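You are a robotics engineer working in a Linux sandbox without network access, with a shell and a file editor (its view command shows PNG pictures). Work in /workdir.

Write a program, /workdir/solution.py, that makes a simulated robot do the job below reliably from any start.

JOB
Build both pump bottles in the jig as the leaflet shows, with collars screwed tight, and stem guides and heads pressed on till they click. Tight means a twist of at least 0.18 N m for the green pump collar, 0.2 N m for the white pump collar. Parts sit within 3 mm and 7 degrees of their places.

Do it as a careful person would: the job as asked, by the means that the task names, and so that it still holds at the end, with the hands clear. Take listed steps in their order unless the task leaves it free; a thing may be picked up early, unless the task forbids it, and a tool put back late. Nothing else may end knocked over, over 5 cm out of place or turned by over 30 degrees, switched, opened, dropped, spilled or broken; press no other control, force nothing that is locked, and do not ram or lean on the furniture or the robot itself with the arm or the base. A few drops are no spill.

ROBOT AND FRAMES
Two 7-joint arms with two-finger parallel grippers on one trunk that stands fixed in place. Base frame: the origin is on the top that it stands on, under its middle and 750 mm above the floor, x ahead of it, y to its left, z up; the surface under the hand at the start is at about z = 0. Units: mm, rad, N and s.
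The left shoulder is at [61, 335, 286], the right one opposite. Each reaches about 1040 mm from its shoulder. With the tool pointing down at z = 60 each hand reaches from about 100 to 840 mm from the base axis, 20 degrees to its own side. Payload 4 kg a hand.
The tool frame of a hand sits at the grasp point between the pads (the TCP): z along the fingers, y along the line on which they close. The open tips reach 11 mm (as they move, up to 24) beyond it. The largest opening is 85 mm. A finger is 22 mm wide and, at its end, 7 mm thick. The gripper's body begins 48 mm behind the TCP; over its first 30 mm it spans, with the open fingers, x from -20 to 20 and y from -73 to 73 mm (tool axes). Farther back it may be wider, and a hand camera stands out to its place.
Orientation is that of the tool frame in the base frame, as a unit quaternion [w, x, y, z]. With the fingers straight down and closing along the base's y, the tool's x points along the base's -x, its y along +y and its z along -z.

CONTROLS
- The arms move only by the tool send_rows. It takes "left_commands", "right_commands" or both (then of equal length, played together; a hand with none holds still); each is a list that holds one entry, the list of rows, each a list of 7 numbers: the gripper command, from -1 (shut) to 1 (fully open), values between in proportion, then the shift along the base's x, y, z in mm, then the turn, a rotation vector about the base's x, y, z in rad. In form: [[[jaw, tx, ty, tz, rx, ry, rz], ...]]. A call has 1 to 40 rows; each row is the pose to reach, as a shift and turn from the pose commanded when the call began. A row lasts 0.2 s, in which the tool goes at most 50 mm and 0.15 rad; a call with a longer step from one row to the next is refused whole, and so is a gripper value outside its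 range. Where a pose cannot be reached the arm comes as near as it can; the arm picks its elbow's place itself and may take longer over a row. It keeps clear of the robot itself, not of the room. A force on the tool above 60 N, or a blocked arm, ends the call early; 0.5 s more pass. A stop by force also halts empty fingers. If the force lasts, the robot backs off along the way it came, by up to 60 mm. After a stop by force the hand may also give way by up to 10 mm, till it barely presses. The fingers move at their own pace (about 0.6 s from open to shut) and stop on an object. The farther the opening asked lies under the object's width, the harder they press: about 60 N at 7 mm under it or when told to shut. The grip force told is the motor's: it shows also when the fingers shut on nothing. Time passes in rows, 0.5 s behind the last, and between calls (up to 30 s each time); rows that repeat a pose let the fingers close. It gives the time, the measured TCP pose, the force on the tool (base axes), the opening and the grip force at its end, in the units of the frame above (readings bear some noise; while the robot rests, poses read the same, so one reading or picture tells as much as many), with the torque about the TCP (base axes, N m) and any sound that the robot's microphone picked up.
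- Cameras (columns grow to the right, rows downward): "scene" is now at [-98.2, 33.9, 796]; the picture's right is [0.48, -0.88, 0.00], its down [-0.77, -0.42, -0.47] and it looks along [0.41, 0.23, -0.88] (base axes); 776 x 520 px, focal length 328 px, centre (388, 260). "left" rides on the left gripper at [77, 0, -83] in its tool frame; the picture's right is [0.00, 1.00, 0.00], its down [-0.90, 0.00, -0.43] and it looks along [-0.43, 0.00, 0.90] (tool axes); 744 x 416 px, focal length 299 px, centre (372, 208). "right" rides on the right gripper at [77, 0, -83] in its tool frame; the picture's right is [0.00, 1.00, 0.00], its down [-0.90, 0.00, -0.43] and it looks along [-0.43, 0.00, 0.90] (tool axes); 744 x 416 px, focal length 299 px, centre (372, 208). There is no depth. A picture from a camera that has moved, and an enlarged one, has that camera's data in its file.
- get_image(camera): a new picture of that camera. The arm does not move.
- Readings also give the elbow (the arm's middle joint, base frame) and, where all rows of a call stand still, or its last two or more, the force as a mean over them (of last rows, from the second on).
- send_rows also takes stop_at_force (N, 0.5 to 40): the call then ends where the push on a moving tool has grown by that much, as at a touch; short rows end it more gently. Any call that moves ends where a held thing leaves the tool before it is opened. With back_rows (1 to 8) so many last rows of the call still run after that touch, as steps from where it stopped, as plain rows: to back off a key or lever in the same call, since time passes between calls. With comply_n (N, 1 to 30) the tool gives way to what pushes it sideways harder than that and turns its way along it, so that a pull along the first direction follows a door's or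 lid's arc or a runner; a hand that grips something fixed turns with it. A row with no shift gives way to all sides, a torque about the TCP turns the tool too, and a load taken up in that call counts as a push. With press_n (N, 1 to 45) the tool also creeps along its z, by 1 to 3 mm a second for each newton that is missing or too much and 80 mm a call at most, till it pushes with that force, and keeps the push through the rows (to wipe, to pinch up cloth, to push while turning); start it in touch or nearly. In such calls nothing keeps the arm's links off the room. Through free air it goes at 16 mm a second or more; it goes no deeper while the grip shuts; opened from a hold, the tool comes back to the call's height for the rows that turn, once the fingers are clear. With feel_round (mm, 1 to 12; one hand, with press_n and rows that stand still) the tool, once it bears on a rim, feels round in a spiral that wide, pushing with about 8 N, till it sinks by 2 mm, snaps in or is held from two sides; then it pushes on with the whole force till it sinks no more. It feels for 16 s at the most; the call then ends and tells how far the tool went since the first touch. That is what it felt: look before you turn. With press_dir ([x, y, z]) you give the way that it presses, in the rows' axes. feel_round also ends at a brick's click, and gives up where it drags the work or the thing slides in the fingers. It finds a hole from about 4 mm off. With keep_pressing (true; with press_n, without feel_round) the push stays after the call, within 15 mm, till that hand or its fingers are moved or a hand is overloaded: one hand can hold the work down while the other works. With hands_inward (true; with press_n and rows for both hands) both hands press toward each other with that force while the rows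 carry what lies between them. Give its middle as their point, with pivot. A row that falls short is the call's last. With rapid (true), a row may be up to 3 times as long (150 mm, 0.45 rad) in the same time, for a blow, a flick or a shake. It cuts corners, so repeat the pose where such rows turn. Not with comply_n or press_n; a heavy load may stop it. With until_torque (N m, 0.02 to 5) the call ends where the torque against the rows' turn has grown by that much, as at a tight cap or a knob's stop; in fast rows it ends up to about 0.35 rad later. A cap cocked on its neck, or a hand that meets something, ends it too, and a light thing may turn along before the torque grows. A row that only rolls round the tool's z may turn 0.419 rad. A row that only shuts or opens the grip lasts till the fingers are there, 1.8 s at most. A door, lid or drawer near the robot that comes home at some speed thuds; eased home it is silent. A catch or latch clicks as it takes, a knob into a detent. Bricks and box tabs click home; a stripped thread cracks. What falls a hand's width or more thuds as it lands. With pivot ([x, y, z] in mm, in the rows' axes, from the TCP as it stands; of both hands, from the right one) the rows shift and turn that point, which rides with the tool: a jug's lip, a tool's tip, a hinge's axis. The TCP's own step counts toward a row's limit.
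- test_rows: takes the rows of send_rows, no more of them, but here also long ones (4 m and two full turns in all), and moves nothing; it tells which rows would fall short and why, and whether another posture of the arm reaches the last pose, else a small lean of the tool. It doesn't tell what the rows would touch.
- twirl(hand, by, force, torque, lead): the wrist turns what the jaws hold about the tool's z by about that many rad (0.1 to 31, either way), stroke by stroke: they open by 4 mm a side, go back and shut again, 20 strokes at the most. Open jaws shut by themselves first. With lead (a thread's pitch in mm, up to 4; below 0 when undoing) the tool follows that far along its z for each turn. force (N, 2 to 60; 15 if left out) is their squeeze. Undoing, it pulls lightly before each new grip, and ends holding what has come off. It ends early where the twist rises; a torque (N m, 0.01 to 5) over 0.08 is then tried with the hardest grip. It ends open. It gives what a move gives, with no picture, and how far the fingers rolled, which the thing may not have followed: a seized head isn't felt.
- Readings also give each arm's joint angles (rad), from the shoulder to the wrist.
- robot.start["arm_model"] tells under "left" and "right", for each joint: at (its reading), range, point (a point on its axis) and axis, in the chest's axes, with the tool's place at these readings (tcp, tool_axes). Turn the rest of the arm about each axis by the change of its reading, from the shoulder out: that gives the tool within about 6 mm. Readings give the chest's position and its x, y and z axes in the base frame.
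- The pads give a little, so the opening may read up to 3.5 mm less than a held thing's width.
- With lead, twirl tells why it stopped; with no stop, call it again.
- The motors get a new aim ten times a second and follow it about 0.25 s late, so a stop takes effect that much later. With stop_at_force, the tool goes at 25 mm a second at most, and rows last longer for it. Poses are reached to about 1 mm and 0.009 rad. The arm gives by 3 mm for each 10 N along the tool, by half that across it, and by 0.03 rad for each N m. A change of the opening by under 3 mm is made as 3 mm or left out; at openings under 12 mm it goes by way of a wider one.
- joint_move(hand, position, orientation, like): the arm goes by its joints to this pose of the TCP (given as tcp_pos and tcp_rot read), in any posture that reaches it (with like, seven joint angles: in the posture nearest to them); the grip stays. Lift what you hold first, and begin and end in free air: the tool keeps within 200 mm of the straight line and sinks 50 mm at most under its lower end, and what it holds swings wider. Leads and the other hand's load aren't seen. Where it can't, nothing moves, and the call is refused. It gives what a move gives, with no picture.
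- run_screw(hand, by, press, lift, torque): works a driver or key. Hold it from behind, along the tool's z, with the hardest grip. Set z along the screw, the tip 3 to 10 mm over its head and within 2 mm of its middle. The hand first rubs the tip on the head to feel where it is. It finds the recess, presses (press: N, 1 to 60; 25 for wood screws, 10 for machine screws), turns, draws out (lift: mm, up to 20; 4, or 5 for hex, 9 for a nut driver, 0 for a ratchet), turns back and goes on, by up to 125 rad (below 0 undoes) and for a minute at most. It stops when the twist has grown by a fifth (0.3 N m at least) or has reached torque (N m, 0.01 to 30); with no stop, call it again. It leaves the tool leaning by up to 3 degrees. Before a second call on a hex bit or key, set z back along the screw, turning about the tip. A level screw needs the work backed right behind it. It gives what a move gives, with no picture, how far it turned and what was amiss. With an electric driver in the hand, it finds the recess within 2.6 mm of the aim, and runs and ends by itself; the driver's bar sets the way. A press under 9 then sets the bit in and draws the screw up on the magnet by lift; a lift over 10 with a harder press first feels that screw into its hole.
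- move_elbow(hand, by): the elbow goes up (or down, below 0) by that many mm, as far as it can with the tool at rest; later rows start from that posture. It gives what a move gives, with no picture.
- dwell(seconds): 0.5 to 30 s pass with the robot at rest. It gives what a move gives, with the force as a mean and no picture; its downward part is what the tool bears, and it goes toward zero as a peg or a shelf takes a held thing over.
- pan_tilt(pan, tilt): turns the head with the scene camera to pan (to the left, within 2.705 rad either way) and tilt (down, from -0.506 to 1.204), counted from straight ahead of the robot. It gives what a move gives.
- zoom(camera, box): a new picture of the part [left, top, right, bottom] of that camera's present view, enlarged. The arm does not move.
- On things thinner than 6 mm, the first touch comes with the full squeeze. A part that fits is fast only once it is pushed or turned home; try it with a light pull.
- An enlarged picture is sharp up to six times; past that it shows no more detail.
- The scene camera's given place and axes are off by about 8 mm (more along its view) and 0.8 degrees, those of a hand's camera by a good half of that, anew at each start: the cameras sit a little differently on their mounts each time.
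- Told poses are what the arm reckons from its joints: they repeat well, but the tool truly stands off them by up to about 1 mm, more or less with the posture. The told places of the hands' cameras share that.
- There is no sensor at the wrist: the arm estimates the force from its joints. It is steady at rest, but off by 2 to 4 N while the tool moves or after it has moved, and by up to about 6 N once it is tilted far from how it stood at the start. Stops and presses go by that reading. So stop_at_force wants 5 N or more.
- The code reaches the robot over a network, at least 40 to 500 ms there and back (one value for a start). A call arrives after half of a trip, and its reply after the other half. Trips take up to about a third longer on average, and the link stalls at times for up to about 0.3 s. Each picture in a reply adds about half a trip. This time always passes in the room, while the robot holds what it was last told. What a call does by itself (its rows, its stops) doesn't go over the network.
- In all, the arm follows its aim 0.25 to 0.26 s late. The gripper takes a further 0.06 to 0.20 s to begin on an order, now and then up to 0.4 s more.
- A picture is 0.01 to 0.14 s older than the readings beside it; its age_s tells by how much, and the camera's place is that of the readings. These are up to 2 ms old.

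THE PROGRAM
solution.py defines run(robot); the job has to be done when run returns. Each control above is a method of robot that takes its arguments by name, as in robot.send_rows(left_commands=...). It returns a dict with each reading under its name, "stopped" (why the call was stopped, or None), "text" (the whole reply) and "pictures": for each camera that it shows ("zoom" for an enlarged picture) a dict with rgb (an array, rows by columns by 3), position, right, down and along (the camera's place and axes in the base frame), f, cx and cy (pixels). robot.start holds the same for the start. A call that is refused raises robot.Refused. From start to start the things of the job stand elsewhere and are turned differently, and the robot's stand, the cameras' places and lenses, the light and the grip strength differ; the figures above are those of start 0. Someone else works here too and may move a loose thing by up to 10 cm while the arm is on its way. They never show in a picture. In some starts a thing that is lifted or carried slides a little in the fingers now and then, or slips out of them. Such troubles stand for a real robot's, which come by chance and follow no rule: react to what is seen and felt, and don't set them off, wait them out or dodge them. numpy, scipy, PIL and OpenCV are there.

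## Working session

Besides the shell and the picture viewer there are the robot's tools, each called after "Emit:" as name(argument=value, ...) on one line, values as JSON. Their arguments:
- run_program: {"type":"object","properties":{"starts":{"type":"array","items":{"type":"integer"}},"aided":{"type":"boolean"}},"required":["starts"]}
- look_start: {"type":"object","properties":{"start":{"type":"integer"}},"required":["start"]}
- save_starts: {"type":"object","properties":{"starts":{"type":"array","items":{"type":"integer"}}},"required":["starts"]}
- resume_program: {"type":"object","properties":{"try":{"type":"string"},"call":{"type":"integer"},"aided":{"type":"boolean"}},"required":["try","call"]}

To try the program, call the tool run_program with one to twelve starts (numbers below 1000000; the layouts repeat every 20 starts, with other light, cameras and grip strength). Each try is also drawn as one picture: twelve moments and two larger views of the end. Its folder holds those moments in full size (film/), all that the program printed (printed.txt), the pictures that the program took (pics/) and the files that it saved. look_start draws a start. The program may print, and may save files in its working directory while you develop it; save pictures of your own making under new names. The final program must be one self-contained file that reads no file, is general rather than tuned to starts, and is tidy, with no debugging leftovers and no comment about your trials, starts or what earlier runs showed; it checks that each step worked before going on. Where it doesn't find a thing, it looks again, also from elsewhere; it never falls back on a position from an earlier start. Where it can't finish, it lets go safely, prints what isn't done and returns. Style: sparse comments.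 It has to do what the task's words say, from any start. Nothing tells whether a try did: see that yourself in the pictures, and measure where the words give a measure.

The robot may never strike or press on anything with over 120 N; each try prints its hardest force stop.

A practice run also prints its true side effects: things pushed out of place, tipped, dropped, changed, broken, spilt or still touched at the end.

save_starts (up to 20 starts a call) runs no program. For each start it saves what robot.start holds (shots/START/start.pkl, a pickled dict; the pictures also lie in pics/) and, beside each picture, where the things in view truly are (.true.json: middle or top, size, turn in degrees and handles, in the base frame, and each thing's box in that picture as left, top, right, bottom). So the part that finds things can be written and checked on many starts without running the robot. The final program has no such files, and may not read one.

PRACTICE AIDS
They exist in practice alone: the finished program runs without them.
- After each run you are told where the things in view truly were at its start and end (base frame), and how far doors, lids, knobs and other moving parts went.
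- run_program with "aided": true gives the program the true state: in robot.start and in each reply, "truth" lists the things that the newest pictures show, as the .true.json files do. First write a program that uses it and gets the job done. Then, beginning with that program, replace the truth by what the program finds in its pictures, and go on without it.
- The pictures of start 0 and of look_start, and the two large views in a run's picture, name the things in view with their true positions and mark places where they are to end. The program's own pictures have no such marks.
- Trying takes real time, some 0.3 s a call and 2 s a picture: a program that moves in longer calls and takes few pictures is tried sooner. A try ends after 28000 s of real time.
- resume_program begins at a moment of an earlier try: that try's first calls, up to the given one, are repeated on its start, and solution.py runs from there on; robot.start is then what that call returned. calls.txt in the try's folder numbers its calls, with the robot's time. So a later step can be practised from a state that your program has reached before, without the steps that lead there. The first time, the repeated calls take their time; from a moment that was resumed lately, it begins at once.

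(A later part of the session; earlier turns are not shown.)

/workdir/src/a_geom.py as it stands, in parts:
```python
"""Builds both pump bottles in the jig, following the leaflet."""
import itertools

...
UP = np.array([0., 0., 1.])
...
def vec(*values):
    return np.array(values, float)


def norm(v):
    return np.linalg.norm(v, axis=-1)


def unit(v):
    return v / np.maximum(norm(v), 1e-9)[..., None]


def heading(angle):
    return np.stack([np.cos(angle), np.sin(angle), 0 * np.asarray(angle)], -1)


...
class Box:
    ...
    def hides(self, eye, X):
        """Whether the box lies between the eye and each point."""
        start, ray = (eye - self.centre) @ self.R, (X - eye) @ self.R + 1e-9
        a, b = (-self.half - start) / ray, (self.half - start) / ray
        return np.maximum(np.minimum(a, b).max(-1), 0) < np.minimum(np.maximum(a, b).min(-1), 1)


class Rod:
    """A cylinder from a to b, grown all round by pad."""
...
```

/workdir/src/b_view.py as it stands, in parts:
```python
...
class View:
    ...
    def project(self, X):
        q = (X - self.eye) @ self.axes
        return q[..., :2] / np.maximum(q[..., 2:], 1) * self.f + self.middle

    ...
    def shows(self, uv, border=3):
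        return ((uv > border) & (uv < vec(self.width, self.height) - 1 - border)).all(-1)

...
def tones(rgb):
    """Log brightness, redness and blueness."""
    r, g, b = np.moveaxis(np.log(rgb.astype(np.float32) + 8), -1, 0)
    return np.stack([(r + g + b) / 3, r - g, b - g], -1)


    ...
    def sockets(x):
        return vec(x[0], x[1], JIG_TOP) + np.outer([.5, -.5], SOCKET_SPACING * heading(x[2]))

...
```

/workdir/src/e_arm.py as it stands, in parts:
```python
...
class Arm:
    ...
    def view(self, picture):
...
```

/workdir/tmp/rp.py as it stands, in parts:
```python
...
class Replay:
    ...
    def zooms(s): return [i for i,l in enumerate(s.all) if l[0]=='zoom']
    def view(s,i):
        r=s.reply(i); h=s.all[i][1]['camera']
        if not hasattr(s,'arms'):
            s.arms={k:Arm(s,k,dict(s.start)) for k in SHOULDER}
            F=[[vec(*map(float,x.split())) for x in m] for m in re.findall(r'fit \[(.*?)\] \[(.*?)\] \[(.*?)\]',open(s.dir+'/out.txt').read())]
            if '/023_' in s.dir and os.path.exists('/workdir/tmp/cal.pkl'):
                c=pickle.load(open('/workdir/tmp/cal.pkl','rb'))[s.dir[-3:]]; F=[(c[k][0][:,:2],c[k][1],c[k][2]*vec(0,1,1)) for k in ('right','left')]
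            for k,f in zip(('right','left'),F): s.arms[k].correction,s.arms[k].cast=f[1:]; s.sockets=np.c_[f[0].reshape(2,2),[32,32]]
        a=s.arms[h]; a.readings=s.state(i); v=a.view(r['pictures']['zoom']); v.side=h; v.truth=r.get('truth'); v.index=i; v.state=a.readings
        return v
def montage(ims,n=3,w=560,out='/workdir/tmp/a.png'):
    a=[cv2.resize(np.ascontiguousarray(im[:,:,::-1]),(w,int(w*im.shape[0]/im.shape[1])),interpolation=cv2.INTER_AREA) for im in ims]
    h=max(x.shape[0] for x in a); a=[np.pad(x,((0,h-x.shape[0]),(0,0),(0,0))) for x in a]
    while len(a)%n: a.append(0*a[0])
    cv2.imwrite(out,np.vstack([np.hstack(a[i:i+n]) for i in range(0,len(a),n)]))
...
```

View /workdir/tmp/a.png

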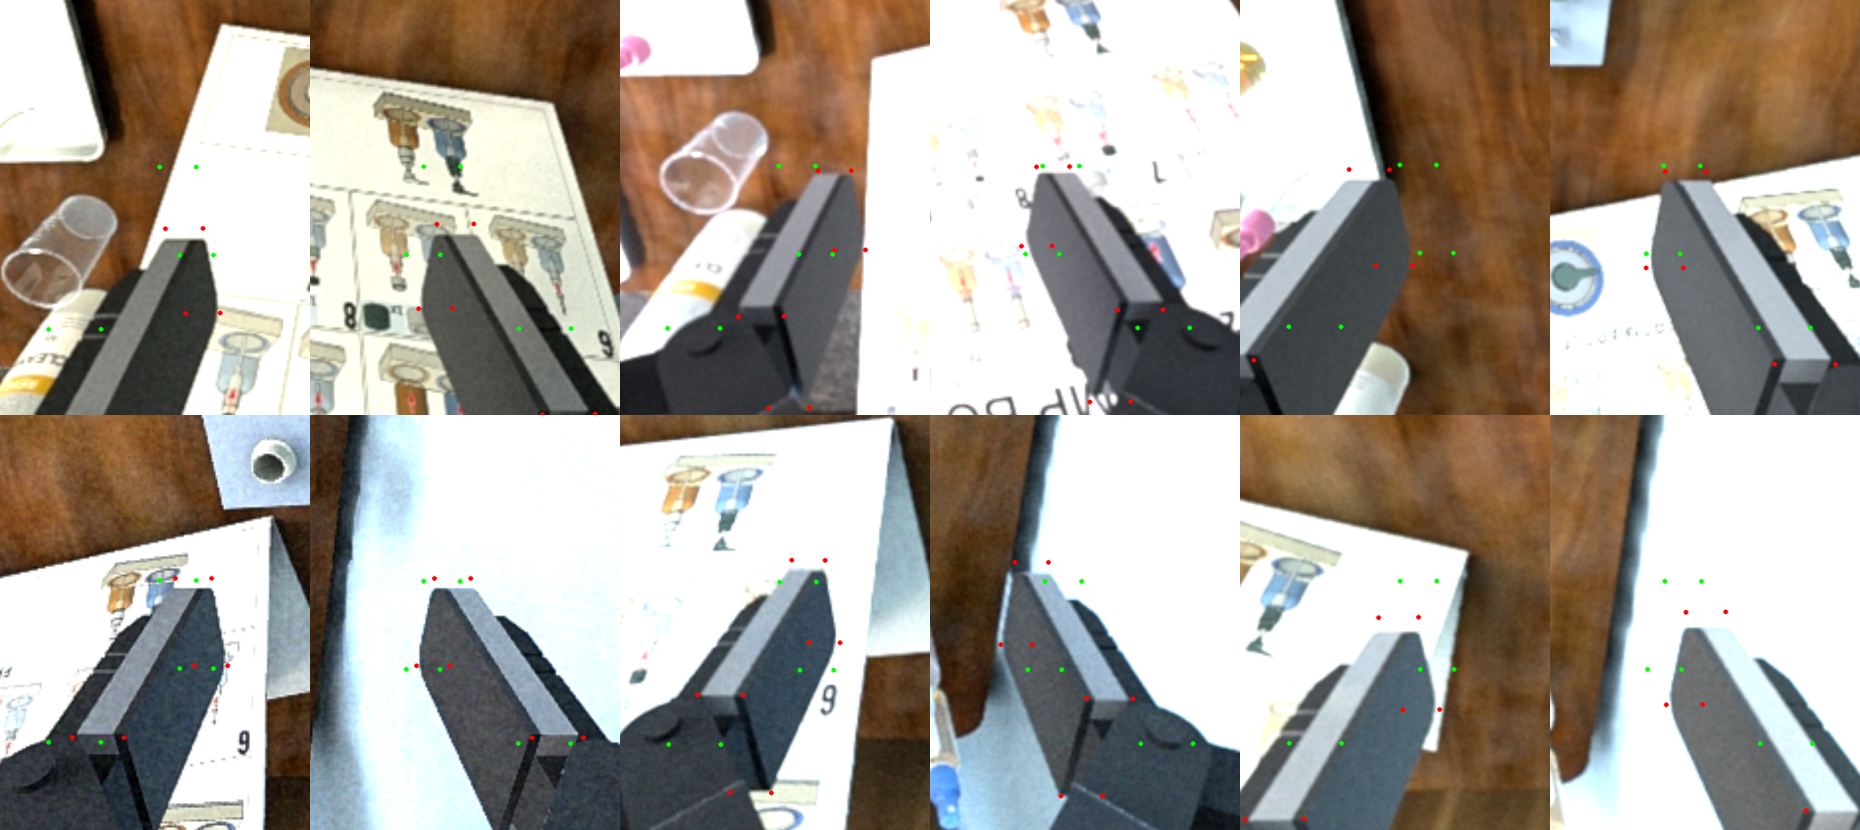

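```bash
cd /workdir; sed -i "s/if not hasattr(s,'arms'):/if 'arms' not in s.__dict__:/" tmp/rp.py; touch tmp/cal.pkl; python3 -m tmp.t5 && python3 -m tmp.t7
```

```text
              spring 26 [4.4  4.63 4.89] [-0.07 -0.03  0.01] [0.1  0.12 0.15]
              piston 34 [4.41 4.64 5.06] [-0.07 -0.03  0.01] [-0.02  0.03  0.05]
           green top 32 [4.12 4.28 4.56] [-0.28 -0.24 -0.19] [0.05 0.06 0.07]
          green side 32 [2.99 3.39 4.14] [-0.35 -0.28 -0.21] [0.02 0.07 0.12]
           white top 28 [4.99 5.14 5.41] [-0.05 -0.03 -0.02] [0.08 0.09 0.11]
          white side 28 [3.87 4.36 5.03] [-0.13 -0.05 -0.01] [0.07 0.1  0.15]
               board 48 [4.53 4.71 5.05] [-0.12 -0.1  -0.06] [0.12 0.17 0.19]
               table 8 [3.52 3.66 3.97] [0.36 0.38 0.39] [-0.44 -0.39 -0.29]
   empty blue bottle 14 [3.97 4.21 4.43] [-0.27 -0.24 -0.19] [0.26 0.31 0.36]
             chamber 40 [4.37 4.59 4.94] [-0.06 -0.02  0.  ] [0.   0.03 0.05]
                rack 40 [4.47 4.59 4.9 ] [-0.14 -0.12 -0.09] [0.16 0.18 0.19]
  empty brown bottle 20 [3.99 4.18 4.48] [0.17 0.26 0.4 ] [-0.37 -0.16 -0.04]
```

View /workdir/tmp/a.png

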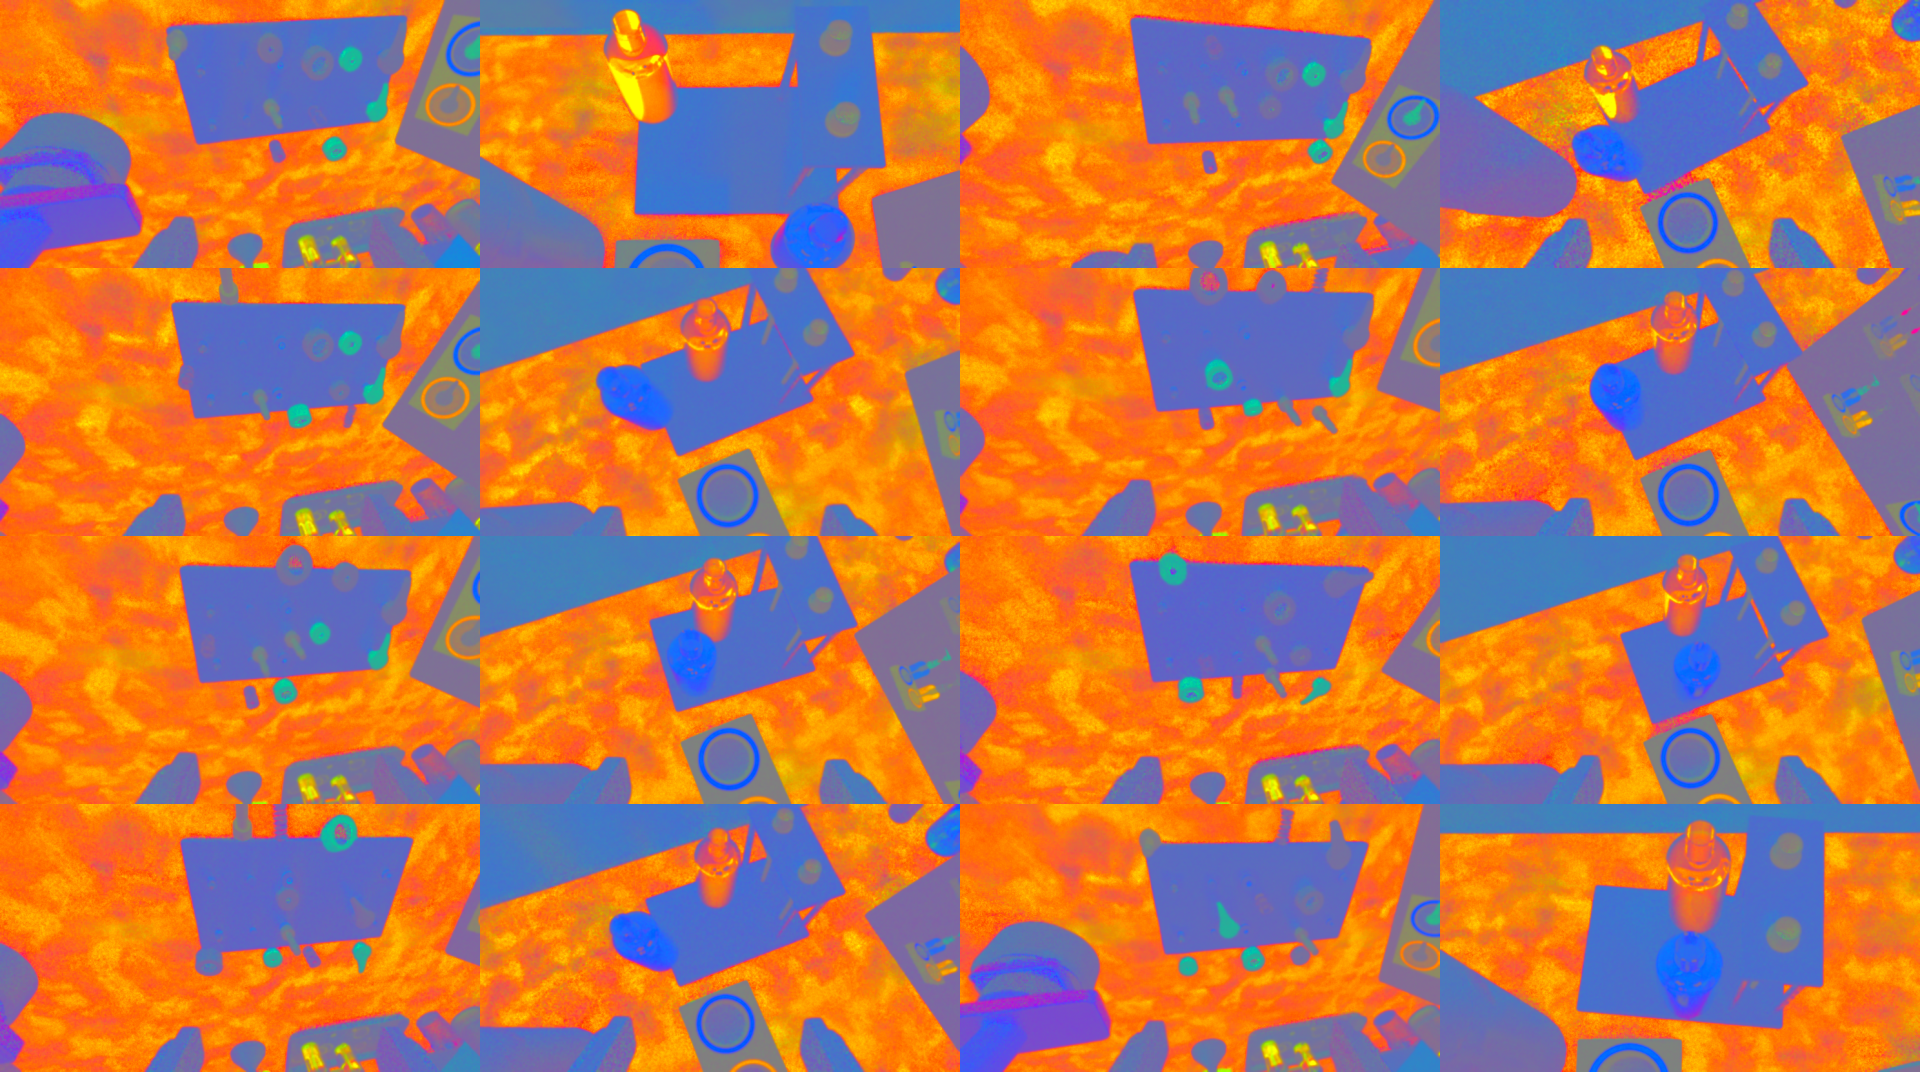

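```bash
cd /workdir; cat > src/c_parts.py <<'EOF'
# ---------------------------------------------------------------- the parts

CIRCLE = heading(np.linspace(0, 2 * np.pi, 48, endpoint=False))


def lathe(*profile):
    """Points of a convex solid of revolution, from pairs of height and radius."""
    return np.concatenate([r * CIRCLE + z * UP for z, r in profile])


@dataclass
class Kind:
    """A shape in its own frame: the origin at its foot, z along its axis, x along a spout."""
    name: str
    pieces: list
    rods: list
    width: float
    holds: tuple
    seat: float
    mouth: float = 0.

    def __post_init__(self):
        self.height = max(piece[:, 2].max() for piece in self.pieces)


SPOUT = np.array([(x, side * y, z) for x, y, low, high in ((10, 7.5, 17.5, 21.5), (37, 2.7, 15.5, 18.5)) for side in (-1, 1)
                  for z in (low, high)])
SPHERE = [(4.4 - 4.4 * np.cos(a), 4.4 * np.sin(a)) for a in np.linspace(.2, np.pi - .2, 9)]

BOTTLE = Kind('bottle', [lathe((0, 26), (3, 29), (88, 29), (95, 26.5), (100, 21), (104, 12)), lathe((104, 12), (122, 12))],
              [(0, 94, 29), (94, 103, 24), (103, 122, 12)], 24., (107., 122.), 8.)
CHAMBER = Kind('chamber', [lathe((0, 3), (57, 3)), lathe((57, 4.2), (62.5, 4.2)), lathe((62.5, 4.2), (72, 9.8), (126, 9.8)),
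                           lathe((113, 12), (116, 12))], [(0, 62, 4), (62, 126, 9.8), (113, 116, 12)], 19.6, (117.5, 126.), 17., 8.2)
BALL = Kind('ball', [lathe(*SPHERE)], [(0, 8.8, 4.4)], 8.8, (2., 8.8), 84.6)
SPRING = Kind('spring', [lathe((.5, 6.8), (29.5, 6.8))], [(0, 30, 6.8)], 13.6, (17., 30.), 90.)
PISTON = Kind('piston', [lathe((0, 4), (45, 4)), lathe((6, 7.8), (16.5, 7.8)), lathe((45, 3.2), (54, 3.2))],
              [(0, 54, 4), (6, 16.5, 7.8)], 8., (33., 45.), 114.)
COLLAR = Kind('collar', [lathe((0, 14.55), (17, 14.55), (18.5, 13.3))], [(0, 18.5, 14.6)], 29.1, (6., 17.), 114.5, 10.3)
GUIDE = Kind('guide', [lathe((0, 11.8), (11, 11.8), (12, 10.9))], [(0, 12, 11.8)], 23.6, (4.5, 11.), 134., 4.4)
HEAD = Kind('head', [lathe((0, 5.4), (8.5, 5.4)), lathe((8.5, 10.8), (18, 10.8)), lathe((19.5, 12), (21, 12), (22, 9)), SPOUT],
            [(0, 8.5, 5.4), (8.5, 22, 12)], 24., (12., 21.), 159.5)


class Part:
    """A part, or a guess at one; its outline counts only from the height bare upward."""

    def __init__(self, kind, colour, foot, R, bare=0.):
        self.kind, self.colour, self.foot, self.R, self.bare = kind, colour, foot, R, bare
        self.placed, self.score = False, 0.

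    def __str__(self):
        return f'{self.colour} {self.kind.name}' if self.colour in ('blue', 'brown', 'green', 'white') else self.kind.name

    def at(self, height):
        return self.foot + height * self.R[:, 2]

    def middle(self):
        return self.at((self.kind.height + self.bare) / 2)

    def points(self):
        P = np.concatenate(self.kind.pieces)
        return self.foot + P[P[:, 2] >= self.bare] @ self.R.T

    def solids(self):
        rods = [Rod(self.at(low), self.at(high), r) for low, high, r in self.kind.rods]
        if self.kind is HEAD:
            rods.append(Rod(self.at(19), self.at(18) + 37 * self.R[:, 0], 4.5))
        return rods

    def screens(self):
        """Boxes that stand for it where it hides something."""
        boxes = [Box(self.at((low + high) / 2), self.R, (.9 * r, .9 * r, (high - low) / 2)) for low, high, r in self.kind.rods]
        return boxes + ([Box(self.at(19) + 23 * self.R[:, 0], self.R, (14, 6, 3))] if self.kind is HEAD else [])

    def outline(self, view, screens=()):
        """Points on its visible outline, their pixels, outward normals, and which of them rim its mouth."""
        clouds = [self.foot + piece @ self.R.T for piece in self.kind.pieces]
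        if self.kind.mouth and (view.eye - self.at(self.kind.height)) @ self.R[:, 2] > 30:
            clouds.append(self.at(self.kind.height) + self.kind.mouth * CIRCLE @ self.R.T)
        hulls = []
        for X in clouds:
            uv = view.project(X)
            order = cv2.convexHull(uv.astype(np.float32), returnPoints=False)[:, 0]
            order = np.r_[order, order[0]]
            step = np.diff(uv[order], axis=0)
            hulls.append((X[order], uv[order], unit(step[:, ::-1] * vec(1, -1)), np.r_[0, np.cumsum(norm(step))]))
        scale, rows = view.scale(self.middle()), []
        spacing = scale * (1 + (self.kind.height - self.bare) / 50)
        for k, (X, uv, normals, run) in enumerate(hulls):
            at = np.arange(spacing / 2, run[-1], spacing)
            edge = np.searchsorted(run, at) - 1
            share = ((at - run[edge]) / np.diff(run)[edge])[:, None]
            points = X[edge] + share * (X[edge + 1] - X[edge])
            pixels, inner = view.project(points), k == len(self.kind.pieces)
            keep = (points - self.foot) @ self.R[:, 2] >= self.bare - .1
            for j, (_, corners, outward, _) in enumerate(hulls[:len(self.kind.pieces)]):
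                if j != k and not inner:
                    keep &= (pixels @ outward.T - (corners[:-1] * outward).sum(1)).max(1) > .4 * scale
            rows.append((points[keep], pixels[keep], normals[edge][keep], np.full(keep.sum(), inner)))
        X, uv, n, inner = (np.concatenate(column) for column in zip(*rows))
        keep = view.shows(uv, 1.5 * scale)
        beside = X + .7 * n @ view.axes[:, :2].T
        for screen in (*view.screens, *screens):
            if norm(np.cross(screen.centre - view.eye, unit(self.middle() - view.eye))) < screen.size + self.kind.height / 2 + 30:
                keep &= ~screen.hides(view.eye, beside)
        return X[keep], uv[keep], n[keep], inner[keep]
EOF
cat > src/d_fit.py <<'EOF'
# ---------------------------------------------------------------- matching parts to pictures

def ramp(values, zero, one):
    return np.clip((values - zero) / (one - zero), 0, 1)


def blurred(image, sigma):
    return cv2.GaussianBlur(image, (0, 0), max(sigma, .6))


def develop(view, X):
    """Adds a view's tones, and maps of how well each pixel suits each colour of part near X."""
    scale = view.scale(X)
    view.tones = (tones(blurred(view.rgb.astype(np.float32), .1 * scale)) - view.cast).astype(np.float32)
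    bright, red, blue = np.moveaxis(blurred(view.tones, .4 * scale), -1, 0)
    warm = red - blue
    green = ramp(-red - blue, .03, .11) * ramp(warm, .1, -.1)
    board = warm[(warm > -.36) & (warm < -.17) & (green < .1)]
    board = np.median(board) if board.size > warm.size / 20 else -.27
    light = view.tones[..., 0]
    ripple = blurred(abs(light - cv2.medianBlur(np.uint8(light * 40), 2 * int(1.5 * scale + .5) + 1) / np.float32(40)), 1.2 * scale)
    pale = ramp(warm, board + .04, board + .1) * ramp(warm, .35, .15) * (1 - green)
    view.maps = {'green': green, 'white': pale, 'cream': pale, 'steel': ramp(ripple, .035, .1) * (1 - green),
                 'blue': ramp(warm, -.33, -.45), 'brown': ramp(warm, -.05, .2)}
    return view
EOF
sed -i 's/^import itertools$/import copy\nfrom dataclasses import dataclass/' src/a_geom.py
cat > tmp/t8.py <<'EOF'
from tmp.rp import *
ims=[]
for f in sorted(glob.glob('runs/023*')):
    r=Replay(f); z=r.zooms()
    v=r.view(z[4+len(ims)%4]); develop(v,r.sockets.mean(0)+vec(50,-195,-17)); m=v.maps
    ims.append((np.stack([m['steel'],m['green'],m['white']],-1)*255).astype(np.uint8))
montage(ims[:9],3,620)
EOF
python3 -m tmp.t8
```

```text
(no output)
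```

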